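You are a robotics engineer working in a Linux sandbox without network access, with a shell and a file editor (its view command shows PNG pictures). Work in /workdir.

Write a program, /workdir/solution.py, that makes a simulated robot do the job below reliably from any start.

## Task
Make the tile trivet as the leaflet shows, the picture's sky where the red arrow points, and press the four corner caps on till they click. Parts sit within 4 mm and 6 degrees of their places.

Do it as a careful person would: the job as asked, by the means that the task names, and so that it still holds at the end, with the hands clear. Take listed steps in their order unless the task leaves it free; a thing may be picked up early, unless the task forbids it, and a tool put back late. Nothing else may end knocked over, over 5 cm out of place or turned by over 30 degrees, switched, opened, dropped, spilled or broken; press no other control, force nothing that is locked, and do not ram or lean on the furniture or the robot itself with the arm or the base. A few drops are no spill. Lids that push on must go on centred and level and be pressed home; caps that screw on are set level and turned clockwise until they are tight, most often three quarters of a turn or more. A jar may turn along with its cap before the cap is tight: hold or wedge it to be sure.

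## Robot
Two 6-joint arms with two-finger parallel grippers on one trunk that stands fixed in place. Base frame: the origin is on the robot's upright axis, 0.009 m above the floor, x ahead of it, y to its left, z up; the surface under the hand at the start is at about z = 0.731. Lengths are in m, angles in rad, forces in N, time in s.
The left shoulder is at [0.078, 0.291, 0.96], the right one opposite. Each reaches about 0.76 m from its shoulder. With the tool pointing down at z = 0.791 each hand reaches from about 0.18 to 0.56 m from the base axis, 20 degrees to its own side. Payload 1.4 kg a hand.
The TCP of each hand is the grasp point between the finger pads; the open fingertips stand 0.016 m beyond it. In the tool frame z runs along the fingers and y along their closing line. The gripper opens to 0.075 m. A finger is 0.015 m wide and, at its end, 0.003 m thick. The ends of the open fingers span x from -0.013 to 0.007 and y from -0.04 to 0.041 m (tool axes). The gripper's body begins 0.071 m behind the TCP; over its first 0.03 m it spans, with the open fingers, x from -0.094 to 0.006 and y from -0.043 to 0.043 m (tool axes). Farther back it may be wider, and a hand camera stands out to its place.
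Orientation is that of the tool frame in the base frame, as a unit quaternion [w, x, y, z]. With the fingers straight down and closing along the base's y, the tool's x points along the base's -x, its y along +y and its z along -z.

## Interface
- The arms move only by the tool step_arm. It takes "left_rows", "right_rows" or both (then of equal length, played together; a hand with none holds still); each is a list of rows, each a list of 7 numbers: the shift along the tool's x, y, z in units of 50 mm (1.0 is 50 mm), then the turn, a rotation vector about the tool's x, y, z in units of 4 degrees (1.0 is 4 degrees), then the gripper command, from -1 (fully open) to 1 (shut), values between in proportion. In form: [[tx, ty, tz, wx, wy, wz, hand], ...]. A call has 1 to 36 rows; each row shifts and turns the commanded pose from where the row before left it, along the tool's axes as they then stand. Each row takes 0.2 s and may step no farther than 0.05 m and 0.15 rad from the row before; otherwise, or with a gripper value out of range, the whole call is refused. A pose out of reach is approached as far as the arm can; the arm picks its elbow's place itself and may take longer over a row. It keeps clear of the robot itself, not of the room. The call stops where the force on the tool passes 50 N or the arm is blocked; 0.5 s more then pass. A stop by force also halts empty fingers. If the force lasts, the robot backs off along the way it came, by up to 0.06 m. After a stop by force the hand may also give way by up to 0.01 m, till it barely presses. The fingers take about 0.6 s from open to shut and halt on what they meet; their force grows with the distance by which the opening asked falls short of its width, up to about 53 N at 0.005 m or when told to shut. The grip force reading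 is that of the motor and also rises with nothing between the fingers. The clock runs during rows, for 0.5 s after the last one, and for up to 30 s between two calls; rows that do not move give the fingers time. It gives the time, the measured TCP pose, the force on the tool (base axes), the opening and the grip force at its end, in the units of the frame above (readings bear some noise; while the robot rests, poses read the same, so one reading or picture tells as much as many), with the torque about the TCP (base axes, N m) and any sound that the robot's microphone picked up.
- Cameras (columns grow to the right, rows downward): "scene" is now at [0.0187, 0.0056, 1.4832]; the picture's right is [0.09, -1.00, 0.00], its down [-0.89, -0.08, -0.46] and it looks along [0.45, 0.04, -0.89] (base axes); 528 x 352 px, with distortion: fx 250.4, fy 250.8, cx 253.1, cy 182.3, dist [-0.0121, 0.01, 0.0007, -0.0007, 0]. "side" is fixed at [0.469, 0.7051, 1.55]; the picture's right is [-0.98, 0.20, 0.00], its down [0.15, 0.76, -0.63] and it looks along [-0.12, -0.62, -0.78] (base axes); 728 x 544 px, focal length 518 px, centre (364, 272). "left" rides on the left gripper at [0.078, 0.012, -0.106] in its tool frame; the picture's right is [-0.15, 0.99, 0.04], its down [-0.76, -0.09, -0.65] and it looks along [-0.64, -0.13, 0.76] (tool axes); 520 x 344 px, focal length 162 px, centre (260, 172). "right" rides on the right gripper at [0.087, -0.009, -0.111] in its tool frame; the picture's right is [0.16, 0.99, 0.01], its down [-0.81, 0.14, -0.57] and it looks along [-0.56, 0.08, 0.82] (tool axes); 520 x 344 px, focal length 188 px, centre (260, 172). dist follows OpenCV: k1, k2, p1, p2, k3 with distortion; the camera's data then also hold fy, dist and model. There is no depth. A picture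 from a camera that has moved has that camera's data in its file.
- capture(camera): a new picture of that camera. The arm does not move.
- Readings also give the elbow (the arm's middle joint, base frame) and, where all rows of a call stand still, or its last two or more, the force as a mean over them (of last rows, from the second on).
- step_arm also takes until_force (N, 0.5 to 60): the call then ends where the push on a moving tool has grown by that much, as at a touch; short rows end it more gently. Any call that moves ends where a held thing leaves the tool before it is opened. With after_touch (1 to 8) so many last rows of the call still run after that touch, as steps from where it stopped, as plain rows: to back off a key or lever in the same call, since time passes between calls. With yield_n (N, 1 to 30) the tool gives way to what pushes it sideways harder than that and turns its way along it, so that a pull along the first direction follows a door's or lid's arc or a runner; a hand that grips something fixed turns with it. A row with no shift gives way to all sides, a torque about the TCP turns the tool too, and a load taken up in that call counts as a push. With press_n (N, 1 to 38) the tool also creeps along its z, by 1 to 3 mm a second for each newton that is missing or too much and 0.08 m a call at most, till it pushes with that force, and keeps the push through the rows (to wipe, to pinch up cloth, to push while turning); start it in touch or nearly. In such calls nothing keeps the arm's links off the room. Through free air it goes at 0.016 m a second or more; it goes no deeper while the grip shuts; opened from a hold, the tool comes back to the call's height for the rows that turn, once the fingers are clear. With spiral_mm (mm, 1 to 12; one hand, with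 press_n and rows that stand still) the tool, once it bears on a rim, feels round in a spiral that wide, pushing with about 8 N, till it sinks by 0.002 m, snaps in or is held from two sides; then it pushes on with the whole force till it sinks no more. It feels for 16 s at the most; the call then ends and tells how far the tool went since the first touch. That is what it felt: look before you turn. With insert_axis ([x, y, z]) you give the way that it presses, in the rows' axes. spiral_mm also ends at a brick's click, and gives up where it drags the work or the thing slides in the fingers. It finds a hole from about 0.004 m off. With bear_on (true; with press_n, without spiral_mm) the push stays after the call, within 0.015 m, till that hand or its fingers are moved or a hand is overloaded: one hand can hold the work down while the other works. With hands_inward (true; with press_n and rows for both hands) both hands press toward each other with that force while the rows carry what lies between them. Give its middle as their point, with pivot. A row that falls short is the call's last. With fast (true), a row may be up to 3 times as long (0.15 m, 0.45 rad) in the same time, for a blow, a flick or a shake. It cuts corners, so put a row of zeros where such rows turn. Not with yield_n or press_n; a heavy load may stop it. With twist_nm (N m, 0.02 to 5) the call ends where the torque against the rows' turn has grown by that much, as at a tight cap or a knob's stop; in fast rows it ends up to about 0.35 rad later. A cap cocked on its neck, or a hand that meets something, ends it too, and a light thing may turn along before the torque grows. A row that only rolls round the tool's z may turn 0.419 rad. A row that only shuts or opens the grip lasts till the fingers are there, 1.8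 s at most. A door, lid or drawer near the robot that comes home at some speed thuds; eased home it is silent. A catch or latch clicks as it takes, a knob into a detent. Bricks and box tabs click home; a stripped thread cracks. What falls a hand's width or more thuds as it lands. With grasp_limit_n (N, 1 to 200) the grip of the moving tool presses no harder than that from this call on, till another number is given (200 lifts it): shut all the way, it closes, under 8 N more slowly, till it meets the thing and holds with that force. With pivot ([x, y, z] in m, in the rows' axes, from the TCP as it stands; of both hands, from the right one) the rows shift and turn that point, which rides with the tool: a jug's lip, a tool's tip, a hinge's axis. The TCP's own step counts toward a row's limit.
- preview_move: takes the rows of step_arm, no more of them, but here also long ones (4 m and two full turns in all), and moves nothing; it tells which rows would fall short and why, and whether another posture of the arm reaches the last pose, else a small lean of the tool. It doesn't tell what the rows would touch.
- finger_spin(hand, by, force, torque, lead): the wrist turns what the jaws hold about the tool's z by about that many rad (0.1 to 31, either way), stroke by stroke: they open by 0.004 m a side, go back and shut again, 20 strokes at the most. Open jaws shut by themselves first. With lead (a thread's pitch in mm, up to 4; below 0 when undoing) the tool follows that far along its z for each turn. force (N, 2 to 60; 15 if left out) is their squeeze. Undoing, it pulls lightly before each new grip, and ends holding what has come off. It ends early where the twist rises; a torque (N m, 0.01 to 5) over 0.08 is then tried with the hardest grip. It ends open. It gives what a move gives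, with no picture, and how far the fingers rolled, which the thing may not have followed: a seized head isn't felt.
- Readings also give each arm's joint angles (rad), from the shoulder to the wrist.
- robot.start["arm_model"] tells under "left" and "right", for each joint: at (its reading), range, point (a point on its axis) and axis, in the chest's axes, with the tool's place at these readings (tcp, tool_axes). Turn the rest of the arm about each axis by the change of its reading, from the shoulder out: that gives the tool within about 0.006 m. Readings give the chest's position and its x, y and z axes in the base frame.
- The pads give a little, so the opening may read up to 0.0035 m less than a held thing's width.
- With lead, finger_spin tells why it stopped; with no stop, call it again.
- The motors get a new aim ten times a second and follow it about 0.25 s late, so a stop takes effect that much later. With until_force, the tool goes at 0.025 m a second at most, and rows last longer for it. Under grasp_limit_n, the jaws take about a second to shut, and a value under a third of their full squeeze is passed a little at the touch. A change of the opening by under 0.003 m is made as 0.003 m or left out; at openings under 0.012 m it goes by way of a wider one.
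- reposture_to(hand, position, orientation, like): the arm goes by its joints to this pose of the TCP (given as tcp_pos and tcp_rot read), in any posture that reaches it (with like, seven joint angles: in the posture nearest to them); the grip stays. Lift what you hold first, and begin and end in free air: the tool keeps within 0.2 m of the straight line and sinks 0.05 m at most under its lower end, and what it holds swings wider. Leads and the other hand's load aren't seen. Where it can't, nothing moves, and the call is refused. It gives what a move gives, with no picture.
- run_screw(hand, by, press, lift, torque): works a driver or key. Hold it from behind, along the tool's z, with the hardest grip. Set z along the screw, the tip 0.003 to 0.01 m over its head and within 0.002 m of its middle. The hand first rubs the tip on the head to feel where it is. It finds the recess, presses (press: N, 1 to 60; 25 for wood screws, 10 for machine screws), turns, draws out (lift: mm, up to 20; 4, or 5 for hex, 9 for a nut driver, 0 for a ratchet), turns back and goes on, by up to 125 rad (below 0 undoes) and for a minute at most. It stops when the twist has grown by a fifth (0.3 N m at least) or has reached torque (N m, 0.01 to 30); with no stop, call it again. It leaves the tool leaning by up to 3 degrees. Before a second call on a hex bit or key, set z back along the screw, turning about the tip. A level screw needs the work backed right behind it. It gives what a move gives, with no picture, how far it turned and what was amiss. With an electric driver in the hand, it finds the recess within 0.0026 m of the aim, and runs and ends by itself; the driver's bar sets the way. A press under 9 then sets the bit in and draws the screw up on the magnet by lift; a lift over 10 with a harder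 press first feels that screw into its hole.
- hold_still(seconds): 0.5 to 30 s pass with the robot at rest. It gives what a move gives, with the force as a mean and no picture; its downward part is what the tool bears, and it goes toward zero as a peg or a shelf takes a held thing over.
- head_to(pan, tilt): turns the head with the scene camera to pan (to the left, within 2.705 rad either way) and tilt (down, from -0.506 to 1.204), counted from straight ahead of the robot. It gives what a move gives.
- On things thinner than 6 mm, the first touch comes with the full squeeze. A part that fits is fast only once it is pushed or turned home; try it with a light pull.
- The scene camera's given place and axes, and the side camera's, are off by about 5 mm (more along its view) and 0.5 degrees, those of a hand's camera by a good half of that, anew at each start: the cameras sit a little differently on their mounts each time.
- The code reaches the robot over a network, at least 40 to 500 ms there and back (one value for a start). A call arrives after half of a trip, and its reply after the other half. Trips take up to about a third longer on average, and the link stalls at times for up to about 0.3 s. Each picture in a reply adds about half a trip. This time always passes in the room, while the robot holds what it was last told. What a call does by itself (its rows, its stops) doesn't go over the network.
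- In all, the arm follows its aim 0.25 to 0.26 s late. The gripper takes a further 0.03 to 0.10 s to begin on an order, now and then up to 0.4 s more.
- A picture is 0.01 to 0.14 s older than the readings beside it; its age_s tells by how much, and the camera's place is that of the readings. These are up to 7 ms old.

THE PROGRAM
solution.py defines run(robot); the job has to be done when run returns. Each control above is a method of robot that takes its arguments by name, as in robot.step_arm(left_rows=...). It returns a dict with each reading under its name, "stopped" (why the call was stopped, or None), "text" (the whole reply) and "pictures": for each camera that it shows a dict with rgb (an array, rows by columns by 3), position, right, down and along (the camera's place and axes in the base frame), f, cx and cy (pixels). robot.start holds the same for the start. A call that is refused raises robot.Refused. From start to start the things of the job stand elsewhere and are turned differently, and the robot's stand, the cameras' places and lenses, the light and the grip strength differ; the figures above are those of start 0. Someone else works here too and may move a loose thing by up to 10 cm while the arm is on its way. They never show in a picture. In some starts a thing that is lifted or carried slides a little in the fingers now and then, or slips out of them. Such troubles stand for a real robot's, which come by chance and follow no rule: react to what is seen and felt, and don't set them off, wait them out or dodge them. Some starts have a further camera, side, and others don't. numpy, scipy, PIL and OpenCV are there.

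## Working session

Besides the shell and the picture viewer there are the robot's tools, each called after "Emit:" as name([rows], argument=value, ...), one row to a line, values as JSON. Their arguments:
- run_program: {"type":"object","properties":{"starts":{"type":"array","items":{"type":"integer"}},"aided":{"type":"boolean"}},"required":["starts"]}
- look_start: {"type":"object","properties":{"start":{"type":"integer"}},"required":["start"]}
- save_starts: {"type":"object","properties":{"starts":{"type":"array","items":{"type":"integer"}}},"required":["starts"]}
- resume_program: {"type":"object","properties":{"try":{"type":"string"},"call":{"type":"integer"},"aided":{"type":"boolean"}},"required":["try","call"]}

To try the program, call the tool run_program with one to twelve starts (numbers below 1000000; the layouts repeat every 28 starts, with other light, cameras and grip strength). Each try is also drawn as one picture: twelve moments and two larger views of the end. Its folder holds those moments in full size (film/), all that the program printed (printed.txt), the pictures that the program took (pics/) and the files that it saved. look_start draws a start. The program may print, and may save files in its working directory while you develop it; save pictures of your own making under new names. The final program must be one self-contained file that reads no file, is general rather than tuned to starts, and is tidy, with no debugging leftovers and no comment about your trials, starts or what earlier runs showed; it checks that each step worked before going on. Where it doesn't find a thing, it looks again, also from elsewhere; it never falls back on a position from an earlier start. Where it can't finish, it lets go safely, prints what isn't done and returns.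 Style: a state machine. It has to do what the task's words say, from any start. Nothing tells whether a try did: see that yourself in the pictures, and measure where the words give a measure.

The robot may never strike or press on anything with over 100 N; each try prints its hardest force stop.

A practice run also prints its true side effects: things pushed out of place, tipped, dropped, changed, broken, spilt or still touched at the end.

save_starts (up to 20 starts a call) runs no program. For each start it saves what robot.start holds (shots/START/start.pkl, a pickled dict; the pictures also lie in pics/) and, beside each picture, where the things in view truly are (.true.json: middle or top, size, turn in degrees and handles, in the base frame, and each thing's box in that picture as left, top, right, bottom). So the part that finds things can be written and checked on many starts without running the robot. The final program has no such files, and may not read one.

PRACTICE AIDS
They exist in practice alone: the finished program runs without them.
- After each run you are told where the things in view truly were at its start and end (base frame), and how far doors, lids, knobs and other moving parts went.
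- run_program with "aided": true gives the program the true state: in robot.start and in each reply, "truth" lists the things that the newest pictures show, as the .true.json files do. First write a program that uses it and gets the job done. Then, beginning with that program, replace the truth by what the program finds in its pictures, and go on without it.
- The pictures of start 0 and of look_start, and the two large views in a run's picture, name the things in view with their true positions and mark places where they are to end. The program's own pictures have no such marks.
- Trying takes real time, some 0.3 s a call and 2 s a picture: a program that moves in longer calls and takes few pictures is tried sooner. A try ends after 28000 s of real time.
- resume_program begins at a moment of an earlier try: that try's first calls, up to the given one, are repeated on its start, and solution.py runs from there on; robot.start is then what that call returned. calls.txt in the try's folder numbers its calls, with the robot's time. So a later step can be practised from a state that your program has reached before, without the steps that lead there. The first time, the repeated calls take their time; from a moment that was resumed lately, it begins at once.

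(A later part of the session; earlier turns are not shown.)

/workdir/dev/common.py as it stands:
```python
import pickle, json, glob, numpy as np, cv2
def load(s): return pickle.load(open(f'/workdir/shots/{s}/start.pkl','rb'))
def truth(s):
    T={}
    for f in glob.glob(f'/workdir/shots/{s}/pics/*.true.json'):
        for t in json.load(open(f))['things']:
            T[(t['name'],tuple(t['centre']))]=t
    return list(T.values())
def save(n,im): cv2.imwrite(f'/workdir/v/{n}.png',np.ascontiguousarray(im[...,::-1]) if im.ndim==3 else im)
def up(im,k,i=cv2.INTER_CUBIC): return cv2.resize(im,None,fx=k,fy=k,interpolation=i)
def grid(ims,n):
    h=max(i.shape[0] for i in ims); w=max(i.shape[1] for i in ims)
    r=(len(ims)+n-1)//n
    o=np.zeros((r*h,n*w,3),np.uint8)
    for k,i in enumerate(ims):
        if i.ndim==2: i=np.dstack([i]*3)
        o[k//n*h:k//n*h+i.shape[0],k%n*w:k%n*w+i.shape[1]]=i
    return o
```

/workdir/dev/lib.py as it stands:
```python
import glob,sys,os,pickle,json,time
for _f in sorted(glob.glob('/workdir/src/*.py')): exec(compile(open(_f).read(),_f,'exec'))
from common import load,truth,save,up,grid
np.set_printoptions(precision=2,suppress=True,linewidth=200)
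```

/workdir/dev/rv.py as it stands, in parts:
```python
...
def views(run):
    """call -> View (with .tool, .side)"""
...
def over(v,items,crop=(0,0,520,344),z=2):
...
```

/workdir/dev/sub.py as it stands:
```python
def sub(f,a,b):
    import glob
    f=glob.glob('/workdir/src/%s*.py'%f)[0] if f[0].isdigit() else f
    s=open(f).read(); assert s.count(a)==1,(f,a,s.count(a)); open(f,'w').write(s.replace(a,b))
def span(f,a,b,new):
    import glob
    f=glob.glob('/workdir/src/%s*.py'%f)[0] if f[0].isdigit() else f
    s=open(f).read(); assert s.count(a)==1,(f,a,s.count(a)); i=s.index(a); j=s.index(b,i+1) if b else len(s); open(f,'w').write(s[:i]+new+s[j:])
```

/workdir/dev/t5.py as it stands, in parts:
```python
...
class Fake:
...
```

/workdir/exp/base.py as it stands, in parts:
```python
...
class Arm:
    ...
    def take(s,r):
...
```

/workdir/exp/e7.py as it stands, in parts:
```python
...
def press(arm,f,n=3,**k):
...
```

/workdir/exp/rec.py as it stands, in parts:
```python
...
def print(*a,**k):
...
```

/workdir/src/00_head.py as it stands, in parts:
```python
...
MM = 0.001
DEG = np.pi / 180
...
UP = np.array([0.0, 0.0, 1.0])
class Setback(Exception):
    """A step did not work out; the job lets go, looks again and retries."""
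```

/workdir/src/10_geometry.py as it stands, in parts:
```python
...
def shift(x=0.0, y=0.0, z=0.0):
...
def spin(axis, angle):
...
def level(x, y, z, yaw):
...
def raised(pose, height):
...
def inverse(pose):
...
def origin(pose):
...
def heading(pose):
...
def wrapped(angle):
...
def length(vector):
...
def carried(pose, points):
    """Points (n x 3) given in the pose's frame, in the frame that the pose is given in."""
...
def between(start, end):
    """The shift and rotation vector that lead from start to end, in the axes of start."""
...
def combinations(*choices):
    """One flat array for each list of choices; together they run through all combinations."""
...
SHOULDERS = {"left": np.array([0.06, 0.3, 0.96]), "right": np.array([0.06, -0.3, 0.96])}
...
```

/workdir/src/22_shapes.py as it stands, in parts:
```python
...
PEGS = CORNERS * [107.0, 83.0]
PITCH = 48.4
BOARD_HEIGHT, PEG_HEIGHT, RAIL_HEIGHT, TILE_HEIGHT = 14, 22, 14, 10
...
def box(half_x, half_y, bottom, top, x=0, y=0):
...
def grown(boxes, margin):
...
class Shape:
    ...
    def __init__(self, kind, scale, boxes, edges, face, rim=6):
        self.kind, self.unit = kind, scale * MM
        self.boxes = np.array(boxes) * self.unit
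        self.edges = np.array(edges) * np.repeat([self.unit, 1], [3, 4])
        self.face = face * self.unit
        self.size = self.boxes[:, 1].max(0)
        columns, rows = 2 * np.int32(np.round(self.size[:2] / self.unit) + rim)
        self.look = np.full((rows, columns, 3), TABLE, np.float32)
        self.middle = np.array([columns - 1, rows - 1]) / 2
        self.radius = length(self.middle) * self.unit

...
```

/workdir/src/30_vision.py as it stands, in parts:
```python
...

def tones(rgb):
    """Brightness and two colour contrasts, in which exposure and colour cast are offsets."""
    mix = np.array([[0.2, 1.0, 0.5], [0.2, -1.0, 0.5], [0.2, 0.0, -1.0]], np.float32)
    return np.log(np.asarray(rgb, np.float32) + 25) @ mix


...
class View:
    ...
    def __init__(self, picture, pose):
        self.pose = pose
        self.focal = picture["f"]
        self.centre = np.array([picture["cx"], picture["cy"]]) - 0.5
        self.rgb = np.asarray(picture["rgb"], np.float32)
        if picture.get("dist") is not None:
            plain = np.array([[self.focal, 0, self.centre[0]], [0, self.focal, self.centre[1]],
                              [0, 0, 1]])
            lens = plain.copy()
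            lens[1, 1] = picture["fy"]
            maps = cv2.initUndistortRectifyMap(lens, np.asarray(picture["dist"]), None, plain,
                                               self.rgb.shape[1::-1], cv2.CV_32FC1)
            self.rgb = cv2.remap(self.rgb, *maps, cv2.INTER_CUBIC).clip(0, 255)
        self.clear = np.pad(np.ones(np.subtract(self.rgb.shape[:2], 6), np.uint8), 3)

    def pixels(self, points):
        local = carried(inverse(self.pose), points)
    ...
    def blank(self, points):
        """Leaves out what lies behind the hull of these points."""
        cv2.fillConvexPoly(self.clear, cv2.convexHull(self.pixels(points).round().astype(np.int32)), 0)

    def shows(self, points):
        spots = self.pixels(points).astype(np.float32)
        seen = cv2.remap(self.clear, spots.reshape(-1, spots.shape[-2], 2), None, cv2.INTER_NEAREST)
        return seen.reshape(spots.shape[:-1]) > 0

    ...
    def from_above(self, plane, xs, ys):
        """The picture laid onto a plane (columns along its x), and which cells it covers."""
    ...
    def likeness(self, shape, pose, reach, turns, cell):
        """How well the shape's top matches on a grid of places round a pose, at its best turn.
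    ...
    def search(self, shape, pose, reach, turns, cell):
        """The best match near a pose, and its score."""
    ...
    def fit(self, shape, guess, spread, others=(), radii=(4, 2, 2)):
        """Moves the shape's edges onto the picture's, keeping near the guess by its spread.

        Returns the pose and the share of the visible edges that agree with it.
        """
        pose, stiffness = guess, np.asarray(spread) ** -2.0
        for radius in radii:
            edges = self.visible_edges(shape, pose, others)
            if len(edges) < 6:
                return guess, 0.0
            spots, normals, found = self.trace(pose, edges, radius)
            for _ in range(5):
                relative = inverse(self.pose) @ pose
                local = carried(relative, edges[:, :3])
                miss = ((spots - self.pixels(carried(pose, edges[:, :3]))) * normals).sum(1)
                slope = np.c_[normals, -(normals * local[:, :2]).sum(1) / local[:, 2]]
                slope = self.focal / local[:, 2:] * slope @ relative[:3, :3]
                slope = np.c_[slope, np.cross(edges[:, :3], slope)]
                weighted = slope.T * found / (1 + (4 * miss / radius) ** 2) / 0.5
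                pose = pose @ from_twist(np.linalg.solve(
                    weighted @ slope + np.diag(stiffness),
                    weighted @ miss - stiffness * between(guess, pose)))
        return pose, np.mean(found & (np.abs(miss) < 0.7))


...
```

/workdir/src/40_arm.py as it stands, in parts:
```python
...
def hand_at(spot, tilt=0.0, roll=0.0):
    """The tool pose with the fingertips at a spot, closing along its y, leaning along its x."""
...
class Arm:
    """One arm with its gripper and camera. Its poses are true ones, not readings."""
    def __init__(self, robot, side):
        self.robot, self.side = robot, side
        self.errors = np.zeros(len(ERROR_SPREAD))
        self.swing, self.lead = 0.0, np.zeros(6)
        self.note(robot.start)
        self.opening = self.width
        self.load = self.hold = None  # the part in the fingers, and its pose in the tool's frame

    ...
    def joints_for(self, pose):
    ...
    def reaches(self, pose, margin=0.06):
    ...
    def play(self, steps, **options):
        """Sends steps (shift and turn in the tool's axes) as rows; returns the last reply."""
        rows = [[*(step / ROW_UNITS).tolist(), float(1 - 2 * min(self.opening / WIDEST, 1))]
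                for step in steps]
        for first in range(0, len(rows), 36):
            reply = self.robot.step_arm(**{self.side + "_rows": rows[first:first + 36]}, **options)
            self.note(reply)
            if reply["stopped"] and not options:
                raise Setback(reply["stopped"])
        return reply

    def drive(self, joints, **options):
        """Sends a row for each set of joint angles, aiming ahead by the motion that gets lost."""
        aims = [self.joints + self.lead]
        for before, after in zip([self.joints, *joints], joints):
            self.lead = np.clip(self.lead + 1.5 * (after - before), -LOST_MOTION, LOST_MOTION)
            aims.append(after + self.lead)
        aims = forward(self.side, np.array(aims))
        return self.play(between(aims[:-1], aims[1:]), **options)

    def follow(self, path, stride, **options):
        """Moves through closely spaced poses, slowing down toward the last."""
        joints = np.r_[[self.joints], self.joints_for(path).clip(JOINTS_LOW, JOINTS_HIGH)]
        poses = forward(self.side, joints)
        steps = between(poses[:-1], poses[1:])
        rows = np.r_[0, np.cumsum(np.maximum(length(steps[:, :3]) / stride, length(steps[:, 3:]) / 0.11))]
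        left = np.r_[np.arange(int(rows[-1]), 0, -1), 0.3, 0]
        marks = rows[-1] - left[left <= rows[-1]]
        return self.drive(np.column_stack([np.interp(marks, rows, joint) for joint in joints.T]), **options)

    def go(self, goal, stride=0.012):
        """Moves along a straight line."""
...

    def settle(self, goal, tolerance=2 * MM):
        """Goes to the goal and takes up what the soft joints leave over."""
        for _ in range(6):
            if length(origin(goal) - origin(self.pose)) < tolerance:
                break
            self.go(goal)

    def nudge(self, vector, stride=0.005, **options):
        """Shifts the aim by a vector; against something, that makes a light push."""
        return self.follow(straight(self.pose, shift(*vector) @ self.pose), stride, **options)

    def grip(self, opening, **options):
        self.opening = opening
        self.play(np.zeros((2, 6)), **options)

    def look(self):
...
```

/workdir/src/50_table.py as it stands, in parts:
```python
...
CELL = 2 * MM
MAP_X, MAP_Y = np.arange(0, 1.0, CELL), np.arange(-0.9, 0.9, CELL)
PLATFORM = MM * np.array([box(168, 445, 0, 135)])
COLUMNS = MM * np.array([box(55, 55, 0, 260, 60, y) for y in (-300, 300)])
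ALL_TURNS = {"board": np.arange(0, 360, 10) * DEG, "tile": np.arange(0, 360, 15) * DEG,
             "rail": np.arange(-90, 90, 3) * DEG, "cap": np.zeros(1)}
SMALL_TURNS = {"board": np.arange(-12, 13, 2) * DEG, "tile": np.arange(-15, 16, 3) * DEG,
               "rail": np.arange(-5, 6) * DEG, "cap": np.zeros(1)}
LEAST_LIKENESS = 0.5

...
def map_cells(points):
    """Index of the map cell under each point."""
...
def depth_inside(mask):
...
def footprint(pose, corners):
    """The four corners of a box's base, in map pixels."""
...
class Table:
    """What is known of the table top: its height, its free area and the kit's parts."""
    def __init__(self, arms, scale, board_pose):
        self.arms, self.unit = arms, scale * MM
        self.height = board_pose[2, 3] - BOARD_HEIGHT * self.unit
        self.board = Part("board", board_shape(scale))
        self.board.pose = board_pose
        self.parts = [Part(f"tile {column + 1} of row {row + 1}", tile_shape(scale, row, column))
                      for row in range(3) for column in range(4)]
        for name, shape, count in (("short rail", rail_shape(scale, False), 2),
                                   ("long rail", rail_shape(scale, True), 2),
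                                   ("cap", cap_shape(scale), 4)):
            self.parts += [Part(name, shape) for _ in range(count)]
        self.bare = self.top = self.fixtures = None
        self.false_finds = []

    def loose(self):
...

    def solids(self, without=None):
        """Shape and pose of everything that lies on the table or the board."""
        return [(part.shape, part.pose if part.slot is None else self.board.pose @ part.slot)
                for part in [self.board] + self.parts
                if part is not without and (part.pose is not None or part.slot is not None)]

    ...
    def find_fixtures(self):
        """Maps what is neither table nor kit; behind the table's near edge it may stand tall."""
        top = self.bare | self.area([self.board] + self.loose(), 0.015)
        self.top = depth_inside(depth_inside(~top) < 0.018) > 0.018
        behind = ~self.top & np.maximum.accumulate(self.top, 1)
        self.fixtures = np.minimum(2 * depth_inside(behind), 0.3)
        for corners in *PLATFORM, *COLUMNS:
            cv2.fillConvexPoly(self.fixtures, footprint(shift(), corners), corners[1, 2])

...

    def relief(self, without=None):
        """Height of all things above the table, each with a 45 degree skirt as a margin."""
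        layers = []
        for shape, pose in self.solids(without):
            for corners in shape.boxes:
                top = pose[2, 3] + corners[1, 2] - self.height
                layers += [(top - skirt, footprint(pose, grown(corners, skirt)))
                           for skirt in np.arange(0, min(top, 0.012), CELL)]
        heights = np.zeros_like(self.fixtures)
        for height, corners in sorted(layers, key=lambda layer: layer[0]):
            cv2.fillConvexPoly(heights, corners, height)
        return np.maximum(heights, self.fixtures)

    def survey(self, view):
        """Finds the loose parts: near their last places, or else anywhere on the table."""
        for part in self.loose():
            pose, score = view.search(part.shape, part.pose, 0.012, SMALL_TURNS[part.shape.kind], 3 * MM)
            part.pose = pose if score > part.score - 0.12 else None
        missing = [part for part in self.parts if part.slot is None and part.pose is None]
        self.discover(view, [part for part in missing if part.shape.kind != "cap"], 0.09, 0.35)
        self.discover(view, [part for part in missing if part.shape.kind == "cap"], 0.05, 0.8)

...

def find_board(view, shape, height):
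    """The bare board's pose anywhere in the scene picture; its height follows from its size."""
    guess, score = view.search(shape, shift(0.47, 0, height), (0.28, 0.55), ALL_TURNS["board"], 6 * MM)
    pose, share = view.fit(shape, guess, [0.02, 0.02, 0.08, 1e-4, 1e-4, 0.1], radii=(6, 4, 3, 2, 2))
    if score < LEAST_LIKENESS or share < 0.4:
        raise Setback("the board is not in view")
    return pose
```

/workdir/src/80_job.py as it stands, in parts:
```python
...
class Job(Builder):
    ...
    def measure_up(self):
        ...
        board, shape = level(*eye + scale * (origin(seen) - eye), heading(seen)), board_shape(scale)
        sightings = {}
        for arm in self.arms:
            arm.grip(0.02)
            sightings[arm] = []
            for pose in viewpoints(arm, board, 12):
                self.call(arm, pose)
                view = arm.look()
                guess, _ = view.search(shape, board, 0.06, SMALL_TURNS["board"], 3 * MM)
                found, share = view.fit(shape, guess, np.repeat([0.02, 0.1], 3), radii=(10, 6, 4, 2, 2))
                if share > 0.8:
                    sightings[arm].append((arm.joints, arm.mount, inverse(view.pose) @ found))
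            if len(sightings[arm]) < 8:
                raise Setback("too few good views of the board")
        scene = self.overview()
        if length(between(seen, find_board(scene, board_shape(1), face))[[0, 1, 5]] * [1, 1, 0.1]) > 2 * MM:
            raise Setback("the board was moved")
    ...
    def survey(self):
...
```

View /workdir/v/a.png

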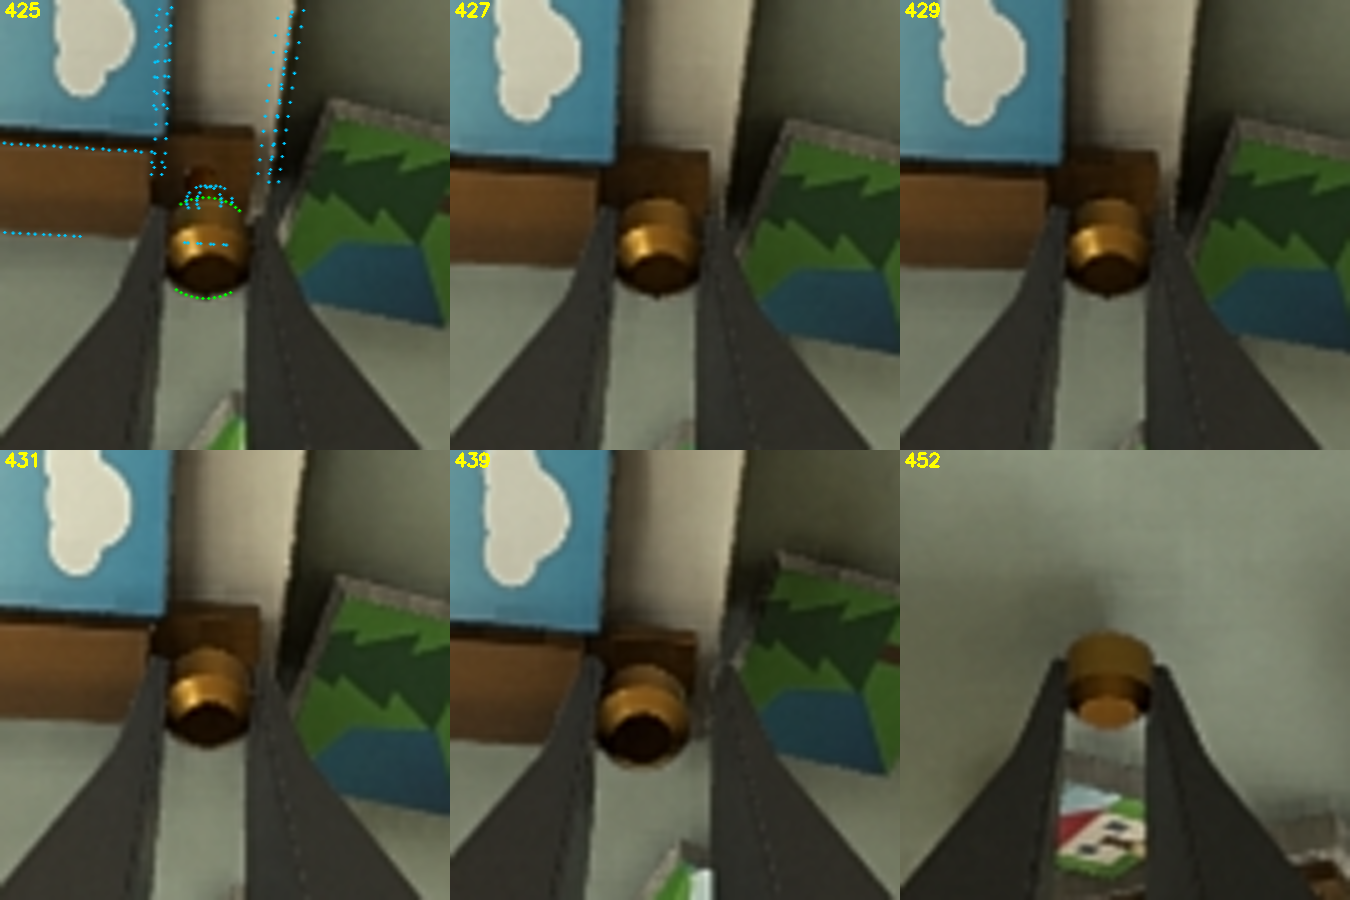

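```bash
cd /workdir/dev && python - <<'E'
from sub import *
# ---- shapes / vision
sub('22',"        columns, rows = 2 * np.int32","""        self.underside = np.c_[tuple(combinations(np.linspace(-1, 1, 13), [-1, 0, 1], 0))] * self.size
        columns, rows = 2 * np.int32""")
sub('30','def tones(rgb):','''PLATFORM = MM * np.array(box(174, 455, 775, 855))  # the robot's own, which overhangs the table


def tones(rgb):''')
sub('30',"np.uint8), 3)\n","np.uint8), 3)\n        self.blank(np.c_[tuple(combinations(*np.linspace(*PLATFORM, 25).T))])\n")
span('30','        cv2.fillConvexPoly(self.clear','    def shows','''        ahead = points[carried(inverse(self.pose), points)[:, 2] > 0.01]
        if len(ahead):
            cv2.fillConvexPoly(self.clear, cv2.convexHull(np.int32(self.pixels(ahead).round())), 0)

''')
sub('30','        return pose, np.mean(found & (np.abs(miss) < 0.7))','        return pose, np.sum(found & (np.abs(miss) < 0.7)) / max(len(edges), 0.12 * len(shape.edges))')
# ---- arm
span('40','    def settle(self','    def nudge','''    def settle(self, goal, tolerance, most_strain=0.025):
        """Goes to the goal and takes up what the soft joints leave over.

        Returns the strain: how far beyond the goal that has put the aim.
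        """
        strain = np.zeros(3)
        self.go(goal)
        for attempt in range(6):
            miss = origin(goal) - origin(self.pose)
            if length(miss) < tolerance * (1 + 0.15 * attempt):
                break
            strain += miss
            if length(strain) > most_strain:
                raise Setback("something is in the hand's way")
            self.go(goal)
        return strain

''')
sub('40','''    def grip(self, opening, **options):
        self.opening = opening
        self.play(np.zeros((2, 6)), **options)
''','''    def press(self, force, **options):
        """Bears straight down with this force; a small one eases an earlier push."""
        self.play(np.zeros((10, 6)), press_n=force, insert_axis=(-UP @ self.pose[:3, :3]).tolist(),
                  **options)

    def grip(self, opening):
        self.opening = opening
        self.play(np.zeros((2, 6)))

    def holds(self):
        return self.load is not None and self.width > 2 * self.load.shape.size[1] - 4 * MM
''')
sub('40','''            if reply["stopped"] and not options:
                raise Setback(reply["stopped"])
''','''            self.sounds += str(reply.get("heard", ""))
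            if reply["stopped"] and not options:
                raise Setback(reply["stopped"])
''')
sub('40',"        self.opening = self.width\n","        self.opening, self.sounds = self.width, \"\"\n")
sub('40',"def drive(self, joints, **options):","def drive(self, joints):")
sub('40',"return self.play(between(aims[:-1], aims[1:]), **options)","return self.play(between(aims[:-1], aims[1:]))")
sub('40',"def follow(self, path, stride, **options):","def follow(self, path, stride):")
sub('40',"for joint in joints.T]), **options)","for joint in joints.T]))")
sub('40',"stride=0.005, **options):","stride=0.005):")
sub('40',"self.pose), stride, **options)","self.pose), stride)")
# ---- table
span('50','PLATFORM = MM','ALL_TURNS','COLUMNS = MM * np.array([box(55, 55, 850, 990, 60, y) for y in (-300, 300)])\n')
sub('50','LEAST_LIKENESS = 0.5','FAIR_LIKENESS, GOOD_LIKENESS = 0.5, 0.68')
sub('50','score < LEAST_LIKENESS or','score < FAIR_LIKENESS or')
sub('50','        self.bare = self.top = self.fixtures = None\n','        self.bare = self.top = self.fixtures = self.earlier = self.changed = None\n')
sub('50','''    def solids(self''','''    def built(self):
        return [part for part in self.parts if part.slot is not None]

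    def missing(self):
        return [part for part in self.parts if part.slot is None and part.pose is None]

    def lying_in(self, area):
        return [part for part in self.loose()
                if area[map_cells(carried(part.pose, part.shape.underside))].any()]

    def solids(self''')
span('50','        return [(part.shape, part.pose if','        alike =','''        return ([(part.shape, part.pose) for part in [self.board] + self.loose() if part is not without])

    def laid_flat(self, view):
        rgb, seen = view.from_above(shift(z=self.height), MAP_X, MAP_Y)
        return tones(cv2.GaussianBlur(rgb, (0, 0), 1.5)), seen

    def find_surface(self, view):
        """Maps the bare table: the even surface that surrounds the board."""
        picture, seen = self.laid_flat(view)
        around = self.area([self.board], 0.08) & ~self.area([self.board], 0.02) & seen
''')
sub('50','return ([(part.shape, part.pose) for part in [self.board] + self.loose() if part is not without])','return [(part.shape, part.pose) for part in [self.board] + self.loose() if part is not without]')
sub('50','"""Shape and pose of everything that lies on the table or the board."""','"""Shape and pose of the board, as far as it is built, and of the loose parts."""')
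span('50','        top = self.bare | self.area','    def relief','''        self.bare |= self.area([self.board] + self.loose(), 0.015)
        self.top = depth_inside(depth_inside(~self.bare) < 0.018) > 0.018
        behind = ~self.top & np.maximum.accumulate(self.top, 1)
        self.fixtures = np.minimum(2 * depth_inside(behind), 0.3)
        for corners in grown(np.array([PLATFORM, *COLUMNS]), 5 * MM):
            cv2.fillConvexPoly(self.fixtures, footprint(shift(), corners), corners[1, 2] - self.height)

    @staticmethod
    def area(parts, margin, moves=(shift(),)):
        """The map cells under these parts, after each of the moves."""
        mask = np.zeros((len(MAP_Y), len(MAP_X)), np.uint8)
        for part in parts:
            for move in moves:
                bulk = grown(np.outer([-1, 1], part.shape.size), margin)
                cv2.fillConvexPoly(mask, footprint(move @ part.pose, bulk), 1)
        return mask > 0

''')
span('50','    def survey(self, view):','def find_board','''    def review(self, view, undisturbed):
        """Follows the board and the loose parts in a new scene picture; forgets what is gone."""
        board = self.board
        guess, _ = view.search(board.shape, board.pose, 0.14, np.arange(-40, 41, 4) * DEG, 5 * MM)
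        board.pose, _ = view.fit(board.shape, guess, [0.005, 0.005, 1e-6, 1e-6, 1e-6, 0.07],
                                 radii=(2, 1.5, 1.5))
        for part in self.loose():
            if view.shows(carried(part.pose, part.shape.underside)).mean() > 0.8:
                pose, score = view.search(part.shape, part.pose, 0.012, SMALL_TURNS[part.shape.kind], 3 * MM)
                part.pose = pose if score > part.score - 0.12 else None
        picture, seen = self.laid_flat(view)
        picture -= np.median(picture[seen & self.bare], 0)
        if undisturbed or self.earlier is None:
            self.earlier = picture
        self.changed = cv2.blur(length(picture - self.earlier), (7, 7)) > 0.12

    def discover(self, views, least):
        """Looks all over the table for the missing parts."""
        missing = self.missing()
        self.match(views, [part for part in missing if part.shape.kind != "cap"], least, 0.09, 0.35)
        self.match(views, [part for part in missing if part.shape.kind == "cap"], least, 0.05, 0.8)
        self.find_fixtures()

    def match(self, views, missing, least, window, least_table):
        """Gives the parts the best matches that have enough table in a window round them.

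        On the board, it only takes places where the picture has changed.
        """
        middle = shift(0.47, -0.05, self.height)
        known = self.bare | self.area([self.board] + self.loose(), 0.012) | (MAP_X < 0.225)
        table = cv2.blur(np.float32(known), (int(window / CELL),) * 2)
        scores, turns = {}, {}
        for shape in {part.shape for part in missing}:
            places, scores[shape], turns[shape] = map(np.array, zip(*(
                view.likeness(shape, middle, (0.35, 0.75), ALL_TURNS[shape.kind], 4 * MM) for view in views)))
            points = carried(middle, places[0])
            scores[shape] -= np.maximum(least_table - table[map_cells(points)], 0)
            for doubted, spot in self.false_finds:
                scores[shape] -= 0.15 * (doubted is shape) * (length(points - spot) < 0.03)
        while missing:
            taken = self.area(self.loose(), 6 * MM) | self.area([self.board], 6 * MM) & ~self.changed
            vacant = ~taken[map_cells(points)]
            part = max(missing, key=lambda other: (scores[other.shape] * vacant).max())
            missing.remove(part)
            shape = part.shape
            which, best = np.unravel_index((scores[shape] * vacant).argmax(), scores[shape].shape)
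            guess = level(*points[best], turns[shape][which, best])
            pose, score = views[which].search(shape, self.rested(shape, guess, origin(views[which].pose)),
                                              0.004, SMALL_TURNS[shape.kind], 3 * MM)
            if min(score, scores[shape][which, best] + 0.1) > least:
                part.pose, part.score = pose, FAIR_LIKENESS if which else score

    def rested(self, shape, pose, eye):
        """Moves a part that was seen from the eye up along that line, onto the board under it."""
        boxes = grown(self.board.shape.boxes, 2 * MM)
        for height in np.array([RAIL_HEIGHT, TILE_HEIGHT, 0]) * self.unit + self.board.pose[2, 3]:
            higher = shift(*(eye - origin(pose)) * (height - pose[2, 3]) / (eye[2] - pose[2, 3])) @ pose
            points = carried(inverse(self.board.pose) @ higher, shape.underside)[:, None]
            if ((points > boxes[:, 0]) & (points < boxes[:, 1])).all(2).any(1).mean() > 0.5:
                return higher
        return pose


''')
E
cd ..; cat > src/60_plan.py <<'E'
# ---------------------------------------------------------------- planning

HOVER = 0.045
JAW_ROOM = 0.009
CARRY_TILTS = np.array([-30, -15, 0, 10, 20, 30, 38, 45]) * DEG
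BUILD_TILTS = np.array([-10, 0, 5, 10, 15, 20, 25, 30]) * DEG
# Costs rank the ways to do a thing: about 0 is easy, 10 is risky.
DETOUR_COST, AWKWARD_SLOT, AWKWARD_GRASP = 4.0, 3.0, 9.0
Move = collections.namedtuple("Move", "cost arm part grasp goal")


def cheapest(moves):
    return min(moves, key=lambda move: move.cost)


def hand_points(opening):
    """Points on the outside of the gripper and its camera, in the tool's frame."""
    finger = MM * np.array([[7, 0, 16], [-7, 0, 16], [7, 3, 16], [0, 3, 16], [-7, 3, 16], [-17, 3, 6],
                            [-32, 4, -9], [-55, 15, -32], [-90, 30, -71], [7, 12, -9], [7, 30, -52]])
    body = MM * np.array([[6, 46, -75], [0, 46, -105], [-94, 46, -105], [-80, 30, -170],
                          [-10, 35, -170], [85, 25, -92], [103, 25, -105], [45, 10, -125]])
    half = np.r_[finger + [0, opening / 2, 0], body]
    return np.r_[half, half * [1, -1, 1]]


def opening_for(shape):
    return 2 * shape.size[1] + JAW_ROOM


def grasps_for(shape, building):
    """Tool poses in the part's frame, and what each costs.

    For building, tiles are held at their upper and lower edges, and rails so that the
    hand camera sees one of their holes.
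    """
    sides, offsets = np.array([0, 180]), np.zeros(1)
    if shape.kind == "cap":
        sides = np.arange(0, 360, 20)
    elif shape.kind == "tile":
        sides, offsets = (sides, [0.004]) if building else (np.arange(0, 360, 90), [-0.008, 0.004, 0.016])
    else:
        offsets = [shape.size[0] - 0.076] if building else np.linspace(-0.7, 0.7, 7) * shape.size[0]
    side, offset, tilt = combinations(sides * DEG, offsets, BUILD_TILTS if building else CARRY_TILTS)
    corner = 7 * MM * np.sin(tilt)
    spots = spin(Z, side) @ shift(corner - offset, 0, 2 * MM + np.abs(corner))
    cost = (tilt / (0.25 if building else 0.5)) ** 2 + 2 * (offset / shape.size[0]) ** 2
    return hand_at(spots, tilt), cost


def effort(table, relief, arm, poses, opening):
    """What it costs to have the hand at these poses: infinite out of reach, high among things."""
    cost = np.full(poses.shape[:-2], np.inf)
    able = arm.reaches(poses)
    able[able] = arm.reaches(raised(poses[able], HOVER))
    points = carried(poses[able], hand_points(opening))
    intrusion = np.maximum(relief[map_cells(points)] + table.height - points[..., 2], 0).max(-1, initial=0)
    elbow = arm.joints_for(poses[able])[:, 2]
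    cost[able] = (np.minimum((intrusion / 0.0025) ** 2, 4000 * intrusion)
                  + 8 * np.maximum(0.85 - elbow, 0) + 3 * np.maximum(elbow - 2.5, 0))
    return cost


def grasp_costs(table, arm, part, poses, building):
    """The cost of each grasp for the part lying at each of the poses."""
    grasps, cost = grasps_for(part.shape, building)
    return cost + effort(table, table.relief(part), arm, poses[:, None] @ grasps, opening_for(part.shape))


def easiest_grasp(table, part, poses):
    return np.min([grasp_costs(table, arm, part, poses, False).min(1) for arm in table.arms], 0)


def slot_costs(table, arm, shape, slots, boards):
    """The cost of each grasp at each slot, for each pose of the board, which has to stay in sight."""
    hands = slots[:, None] @ grasps_for(shape, True)[0]
    aside = np.maximum(length(origin(hands @ arm.mount)[..., :2]) - 0.16, 0)
    return 80 * aside + effort(table, table.fixtures, arm, boards[:, None, None] @ hands, opening_for(shape))


def best_of(part, arm, cost, goals, grasps):
    goal, grasp = np.unravel_index(cost.argmin(), cost.shape)
    return Move(cost.min(), arm, part, grasps[grasp], goals[goal])


def best_build(table, part, slots):
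    """The cheapest way to bring the part straight to its slot."""
    board = table.board.pose
    return cheapest(best_of(part, arm, grasp_costs(table, arm, part, part.pose[None], True)
                            + slot_costs(table, arm, part.shape, slots, board[None])[0],
                            board @ slots, grasps_for(part.shape, True)[0]) for arm in table.arms)


def resting_places(table, part, reserved=False):
    """Free poses on the table for the part, and what each costs for being cramped."""
    others = [other for other in [table.board] + table.loose() if other is not part]
    room = depth_inside(table.top & ~(table.area(others, 0) | reserved) & (MAP_X > 0.2))
    turns = {"cap": [0, 90, 180, 270], "tile": np.arange(0, 360, 30), "rail": np.arange(0, 360, 15)}
    x, y, turn = combinations(np.arange(0.24, 0.58, 0.02), np.arange(-0.66, 0.6, 0.02), turns[part.shape.kind])
    poses = level(x, y, table.height, turn * DEG)
    clearance = room[map_cells(carried(poses, part.shape.underside))].min(1)
    free = np.flatnonzero(clearance >= min(0.012, clearance.max()))
    chosen = np.random.default_rng(0).permutation(free)[:1500]
    return poses[chosen], 100 * np.maximum(0.028 - clearance[chosen], 0)


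def best_detour(table, part, slots, board, reserved=False):
    """The cheapest move to a place on the table from which the part can be built in."""
    places, cramped = resting_places(table, part, reserved)
    onward = np.min([(grasp_costs(table, arm, part, places, True)
                      + slot_costs(table, arm, part.shape, slots, board[None])[0].min(0)).min(1)
                     for arm in table.arms], 0)
    # Failing that, a place between the arms lets the other one take over.
    onward = np.minimum(onward, 10 + 30 * length(origin(places)[:, :2] - [0.33, 0]))
    later = DETOUR_COST + cramped + onward + 2 * length(origin(places) - origin(part.pose))
    grasps, counted_twice = grasps_for(part.shape, False)
    return cheapest(best_of(part, arm, grasp_costs(table, arm, part, part.pose[None], False) - counted_twice
                            + grasp_costs(table, arm, part, places, False) + later[:, None],
                            places, grasps) for arm in table.arms)


def best_drag(table, part):
    """The best way to drag a part by a fingertip on its top, to where it is easier to grasp."""
    bearing, way = np.meshgrid(np.arange(0, 360, 20) * DEG, np.arange(0.02, 0.11, 0.02), indexing="ij")
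    goals = shift(way * np.cos(bearing), way * np.sin(bearing)) @ part.pose
    relief, cells = table.relief(part), map_cells(carried(goals, part.shape.underside))
    bumps = np.abs(relief[cells] + table.height - part.pose[2, 3]) + 0.02 * ~table.top[cells]
    goals, crossing = goals.reshape(-1, 4, 4), 3000 * bumps.mean(2).cumsum(1).ravel()
    later = np.minimum(easiest_grasp(table, part, goals), 20 + 60 * length(origin(goals)[:, :2] - [0.35, 0]))
    x, y, swing, lean, twist = combinations([-1, 0, 1], [-1, 0, 1], np.arange(0, 360, 45) * DEG,
                                            np.array([5, 25, 42, 50, 57]) * DEG, np.array([-90, 0, 90]) * DEG)
    inner = np.clip(part.shape.size - 0.01, 0, 0.06)
    spots = carried(part.pose, np.c_[x * inner[0], y * inner[1], 0 * x + part.shape.size[2]])
    heel = shift(7 * MM * np.cos(twist), -3 * MM * np.sin(twist))
    moves = []
    for arm in table.arms:
        away = origin(part.pose) - SHOULDERS[arm.side]
        hands = hand_at(level(*spots.T, swing + np.arctan2(away[1], away[0])), lean) @ spin(Z, twist) @ heel
        cost = effort(table, relief, arm, hands, 0) + (lean / 0.5) ** 2 + np.abs(x) + np.abs(y)
        best = cost.argsort()[:60]
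        touches = inverse(part.pose) @ hands[best]
        cost = cost[best] + effort(table, relief, arm, goals[:, None] @ touches, 0)
        moves.append(best_of(part, arm, cost + (later + crossing + 10 * way.ravel())[:, None], goals, touches))
    return cheapest(moves)


def step_costs(table, steps, boards):
    """What each of the steps costs at best, for each pose of the board."""
    shapes = {part.name: part.shape for part in table.parts}
    return np.array([np.min([(slot_costs(table, arm, shapes[name], slots[:1], boards)[:, 0]
                              + grasps_for(shapes[name], True)[1]).min(1) for arm in table.arms], 0)
                     for name, slots in steps])


def best_tow(table, steps):
    """The best way to pull the board by a peg into easier reach, and the area that it sweeps."""
    board = table.board
    side, tilt = combinations(np.arange(0, 360, 30) * DEG, np.array([0, 20]) * DEG)
    bearing = np.arange(0, 360, 20) * DEG
    pull = 0.02 * np.c_[np.cos(bearing), np.sin(bearing), 0 * bearing]
    crowd = np.array([carried(part.pose, part.shape.underside) for part in table.loose()])
    tows = []
    for peg in [origin(slots[0]) for name, slots in steps if name == "cap"]:
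        stages = [board.pose]
        for _ in range(7):  # the board swings into line behind the peg
            hitch = origin(stages[-1] @ shift(*peg))
            turn = np.cross(hitch - origin(stages[-1]), pull)[:, 2] / (2 * peg @ peg)
            stages.append(level(*(hitch + pull).T, heading(stages[-1]) + turn) @ shift(*-peg))
        stages = np.array(stages[1:])
        near = np.abs(carried(inverse(stages)[:, :, None], crowd)) < board.shape.size + [4 * MM, 4 * MM, 1]
        crossed = np.logical_or.accumulate(near.all(4).any(3)).sum(2).ravel()
        goals = stages.reshape(-1, 4, 4)
        overhang = (~table.top[map_cells(carried(goals, board.shape.underside))]).sum(1)
        work = step_costs(table, steps, goals).clip(0, 10)
        later = (0.5 * work.sum(0) + 5 * np.maximum(work - AWKWARD_SLOT / 2, 0).sum(0) + 2.5 * crossed
                 + 3 * overhang + 15 * length(origin(goals) - origin(board.pose)))
        grasps = hand_at(shift(*peg) @ spin(Z, side) @ shift(3 * MM * tilt, 0, 1.5 * MM + 7 * MM * tilt), tilt)
        for arm in table.arms:
            cost = effort(table, table.fixtures, arm, np.r_[[board.pose], goals][:, None] @ grasps, 0.02)
            cost = cost[0] + cost[1:] + 4 * tilt + later[:, None]
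            far, direction = np.unravel_index(cost.min(1).argmin(), stages.shape[:2])
            tows.append((best_of(board, arm, cost, goals, grasps), stages[:far + 1, direction]))
    tow, stages = min(tows, key=lambda option: option[0].cost)
    return tow, table.area([board], 4 * MM, stages @ inverse(board.pose))


def leaflet(unit):
    """The steps in their order: the part's name and the poses on the board that it may take."""
    def slots(x, y, z, turns):
        return level(x * unit, y * unit, z * unit, np.array(turns) * DEG)

    side, top = PEGS[1]
    return ([("short rail", slots(x, 0, 0, [90, 270])) for x in (-side, side)]
            + [("long rail", slots(0, top, 0, [0, 180]))]
            + [(f"tile {column + 1} of row {row + 1}",
                slots((column - 1.5) * PITCH, (1 - row) * PITCH, 0, [0]))
               for row in range(3) for column in range(4)]
            + [("long rail", slots(0, -top, 0, [0, 180]))]
            + [("cap", slots(*peg, RAIL_HEIGHT, np.arange(0, 360, 20))) for peg in PEGS])
E
cd dev; cat t5.py | head -16; cat > t8.py <<'E'
from lib import *
from t5 import Fake
names='sun cloud balloon birds peak ridge basket house swan boat fir path'.split()
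def world(st):
    """table from the start's scene picture (surface), parts from the truth"""
    tr=truth(st); b=[t for t in tr if 'board' in t['name']][0]; k=(b['size'][0]+b['size'][1])/.436; z=b['foot_top_z'][0]
    T=Table([],k,level(*b['centre'][:2],z+.014*k,b['yaw']*DEG)); T.arms=[Arm(Fake(),h) for h in SHOULDERS]
    for a in T.arms: a.mount=shift(.083,0,-.108)
    for i,p in enumerate(T.parts):
        c=[t for t in tr if t['name']==(names[i]+' tile' if i<12 else p.name)]
        if c: p.pose=level(*c[0]['centre'][:2],z,c[0]['yaw']*DEG); tr.remove(c[0])
    T.bare=np.outer((MAP_Y>-.65)&(MAP_Y<b['centre'][1]+.42),(MAP_X>.19)&(MAP_X<.9)); T.find_fixtures(); return T
if __name__=='__main__':
  f=lambda q:''.join('X' if x>9 else str(int(x)) for x in q)
  for st in range(28):
    T=world(st); o=[]; t=time.time()
    for p in T.loose():
        e=easiest_grasp(T,p,p.pose[None])[0]
        if e>AWKWARD_GRASP:
            m=best_drag(T,p); o.append('%s%s:%.0f drag %.0f %s'%(p.name[:5],origin(p.pose)[:2],e,m.cost,(origin(m.goal)-origin(p.pose))[:2]))
    S=leaflet(T.unit); q=step_costs(T,S,T.board.pose[None])[:,0]
    if q.max()>AWKWARD_SLOT:
        m,sw=best_tow(T,S); o.insert(0,'TOW %.0f %s %d %s clear %d'%(m.cost,(origin(m.goal)-origin(T.board.pose))[:2],wrapped(heading(m.goal)-heading(T.board.pose))/DEG,f(step_costs(T,S,m.goal[None])[:,0]),len(T.lying_in(sw))))
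    print(st,origin(T.board.pose)[:2],round(heading(T.board.pose)/DEG),f(q),*o,'%.0fs'%(time.time()-t))
E
python t8.py
```

```text
from lib import *
class Fake:
    def __init__(s): s.start=load(0)
    def capture(s,camera): return {'pictures':{camera:s.pic}}
def setarm(a,s):
    a.note({a.side+'_tcp_rot':Rotation.from_matrix(s['T'][:3,:3]).as_quat(scalar_first=True),a.side+'_tcp_pos':s['T'][:3,3],a.side+'_width':s['width']}); a.robot.pic=s['pic']
if __name__=='__main__':
  for st in (21,0,10):
    d=pickle.load(open(f'../runs/004_start{st}/d.pkl','rb')); b=d['truth'][0]; kt=(b['size'][0]+b['size'][1])/.436
    t=time.time(); v=View(d['scene'][0],camera_pose(d['scene'][0])); sh=board_shape(1)
    B,sc=v.search(sh,level(.47,0,.745,0),[.25,.5],np.arange(0,360,10)*DEG,.006)
    B,q=v.fit(sh,B,[.02,.02,.08,1e-4,1e-4,.1],radii=(6,4,3,2,2))
    k=(v.pose[2,3]-.745)/(v.pose[2,3]-B[2,3]); B=level(*(origin(v.pose)+k*(origin(B)-origin(v.pose))),heading(B))
    print(st,'scene',sc,q,k,kt,origin(B)*1000,heading(B)/DEG,b['centre'],b['yaw'],b['foot_top_z'][0]+.012*kt,time.time()-t)
    sh=board_shape(k); S={}; log=[]; A={}
    for h in('left','right'):
0 [0.42 0.1 ] -85 00000000000000000000 0s
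1 [0.5  0.09] -78 01400240001000000X00 TOW 5 [-0.05  0.06] -5 00000000000000000000 clear 1 1s
2 [ 0.53 -0.01] -81 00X8XXX2350000003X00 TOW 7 [-0.08  0.01] -26 00101000000000001000 clear 2 1s
3 [0.52 0.06] -51 051113X0024001300X00 TOW 8 [-0.14  0.01] 5 00000000000000000000 clear 2 tile [ 0.74 -0.31]:inf drag 6 [-0.04 -0.07] tile [ 0.78 -0.2 ]:inf drag 8 [-0.08  0.06] 1s
4 [ 0.47 -0.07] -92 00431000000000003000 TOW 4 [-0.03 -0.02] 15 00000000000000000000 clear 1 1s
5 [ 0.49 -0.06] 100 00000000000XX56X0023 TOW 5 [-0.08 -0.03] 25 00000000000000000000 clear 1 1s
6 [ 0.5  -0.02] -83 00X55XX1000000000300 TOW 7 [-0.07 -0.03] 26 00000000000000000000 clear 2 1s
7 [ 0.45 -0.04] -104 00011000000000002000 0s
8 [ 0.46 -0.08] -84 00000000000000001000 0s
9 [ 0.5  -0.08] -83 00X8X100000000003100 TOW 7 [-0.07 -0.05] -11 00000000000000000000 clear 2 1s
10 [ 0.45 -0.06] -82 00100000000000000000 0s
11 [ 0.49 -0.07] -105 1034200100000000X000 TOW 6 [-0.08  0.06] 15 00000000000000000000 clear 1 tile [0.75 0.22]:inf drag 6 [-0.04  0.  ] 1s
12 [ 0.51 -0.06] 166 X0010003100X3111100X TOW 5 [-0.09 -0.  ] 25 00000000000000000000 clear 2 1s
13 [ 0.52 -0.19] -103 10530000000000004000 TOW 4 [-0.06 -0.01] 20 00000000000000000000 clear 1 tile [0.76 0.05]:inf drag 10 [-0.06  0.05] tile [0.78 0.16]:inf drag 14 [-0.08  0.03] 1s
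14 [ 0.54 -0.01] -77 01X7XXX235X000003X00 TOW 7 [-0.08  0.01] -29 00100000000000000000 clear 1 tile [0.76 0.35]:inf drag 6 [-0.08  0.  ] 1s
15 [ 0.41 -0.1 ] -104 00000000000000001000 tile [ 0.18 -0.28]:447 drag 101 [0.02 0.  ] 0s
16 [ 0.41 -0.2 ] -101 00000000000000000000 0s
17 [0.49 0.06] -84 00401240000000000300 TOW 2 [-0.03  0.03] -17 00100000000000000000 clear 0 1s
18 [0.51 0.05] -86 00X00XX0010000001400 TOW 9 [-0.09  0.  ] -24 00100000000000000000 clear 3 1s
19 [ 0.48 -0.11] -81 00X00000000000003000 TOW 4 [-0.04 -0.  ] 10 00000000000000000000 clear 1 1s
20 [0.52 0.11] -91 01X005X0001000000X00 TOW 4 [-0.07  0.04] -28 00000000000000000000 clear 1 1s
21 [0.46 0.07] -91 00300030000000000200 TOW 2 [-0.02  0.  ] -7 00000000000000000000 clear 0 1s
22 [0.47 0.12] -83 00000010000000000300 TOW 2 [-0.02  0.03] -2 00000000000000000000 clear 1 short[0.62 0.23]:inf drag 4 [-0.03  0.05] 1s
23 [0.56 0.07] -91 03XXXXX01XX000304X00 TOW 16 [-0.08  0.12] -2 00100000000000000200 clear 3 1s
24 [0.48 0.03] -91 00X00350000000000100 TOW 2 [-0.04  0.03] 6 00000010000000000000 clear 0 1s
25 [0.43 0.04] 96 00000000000000000000 0s
26 [ 0.45 -0.07] -73 00400000000000000000 TOW 1 [-0.01 -0.01] -2 00000000000000000000 clear 1 1s
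27 [ 0.53 -0.03] -79 00X8XXX3300000003400 TOW 11 [-0.1 -0. ] 22 00000000000000000100 clear 2 1s
```

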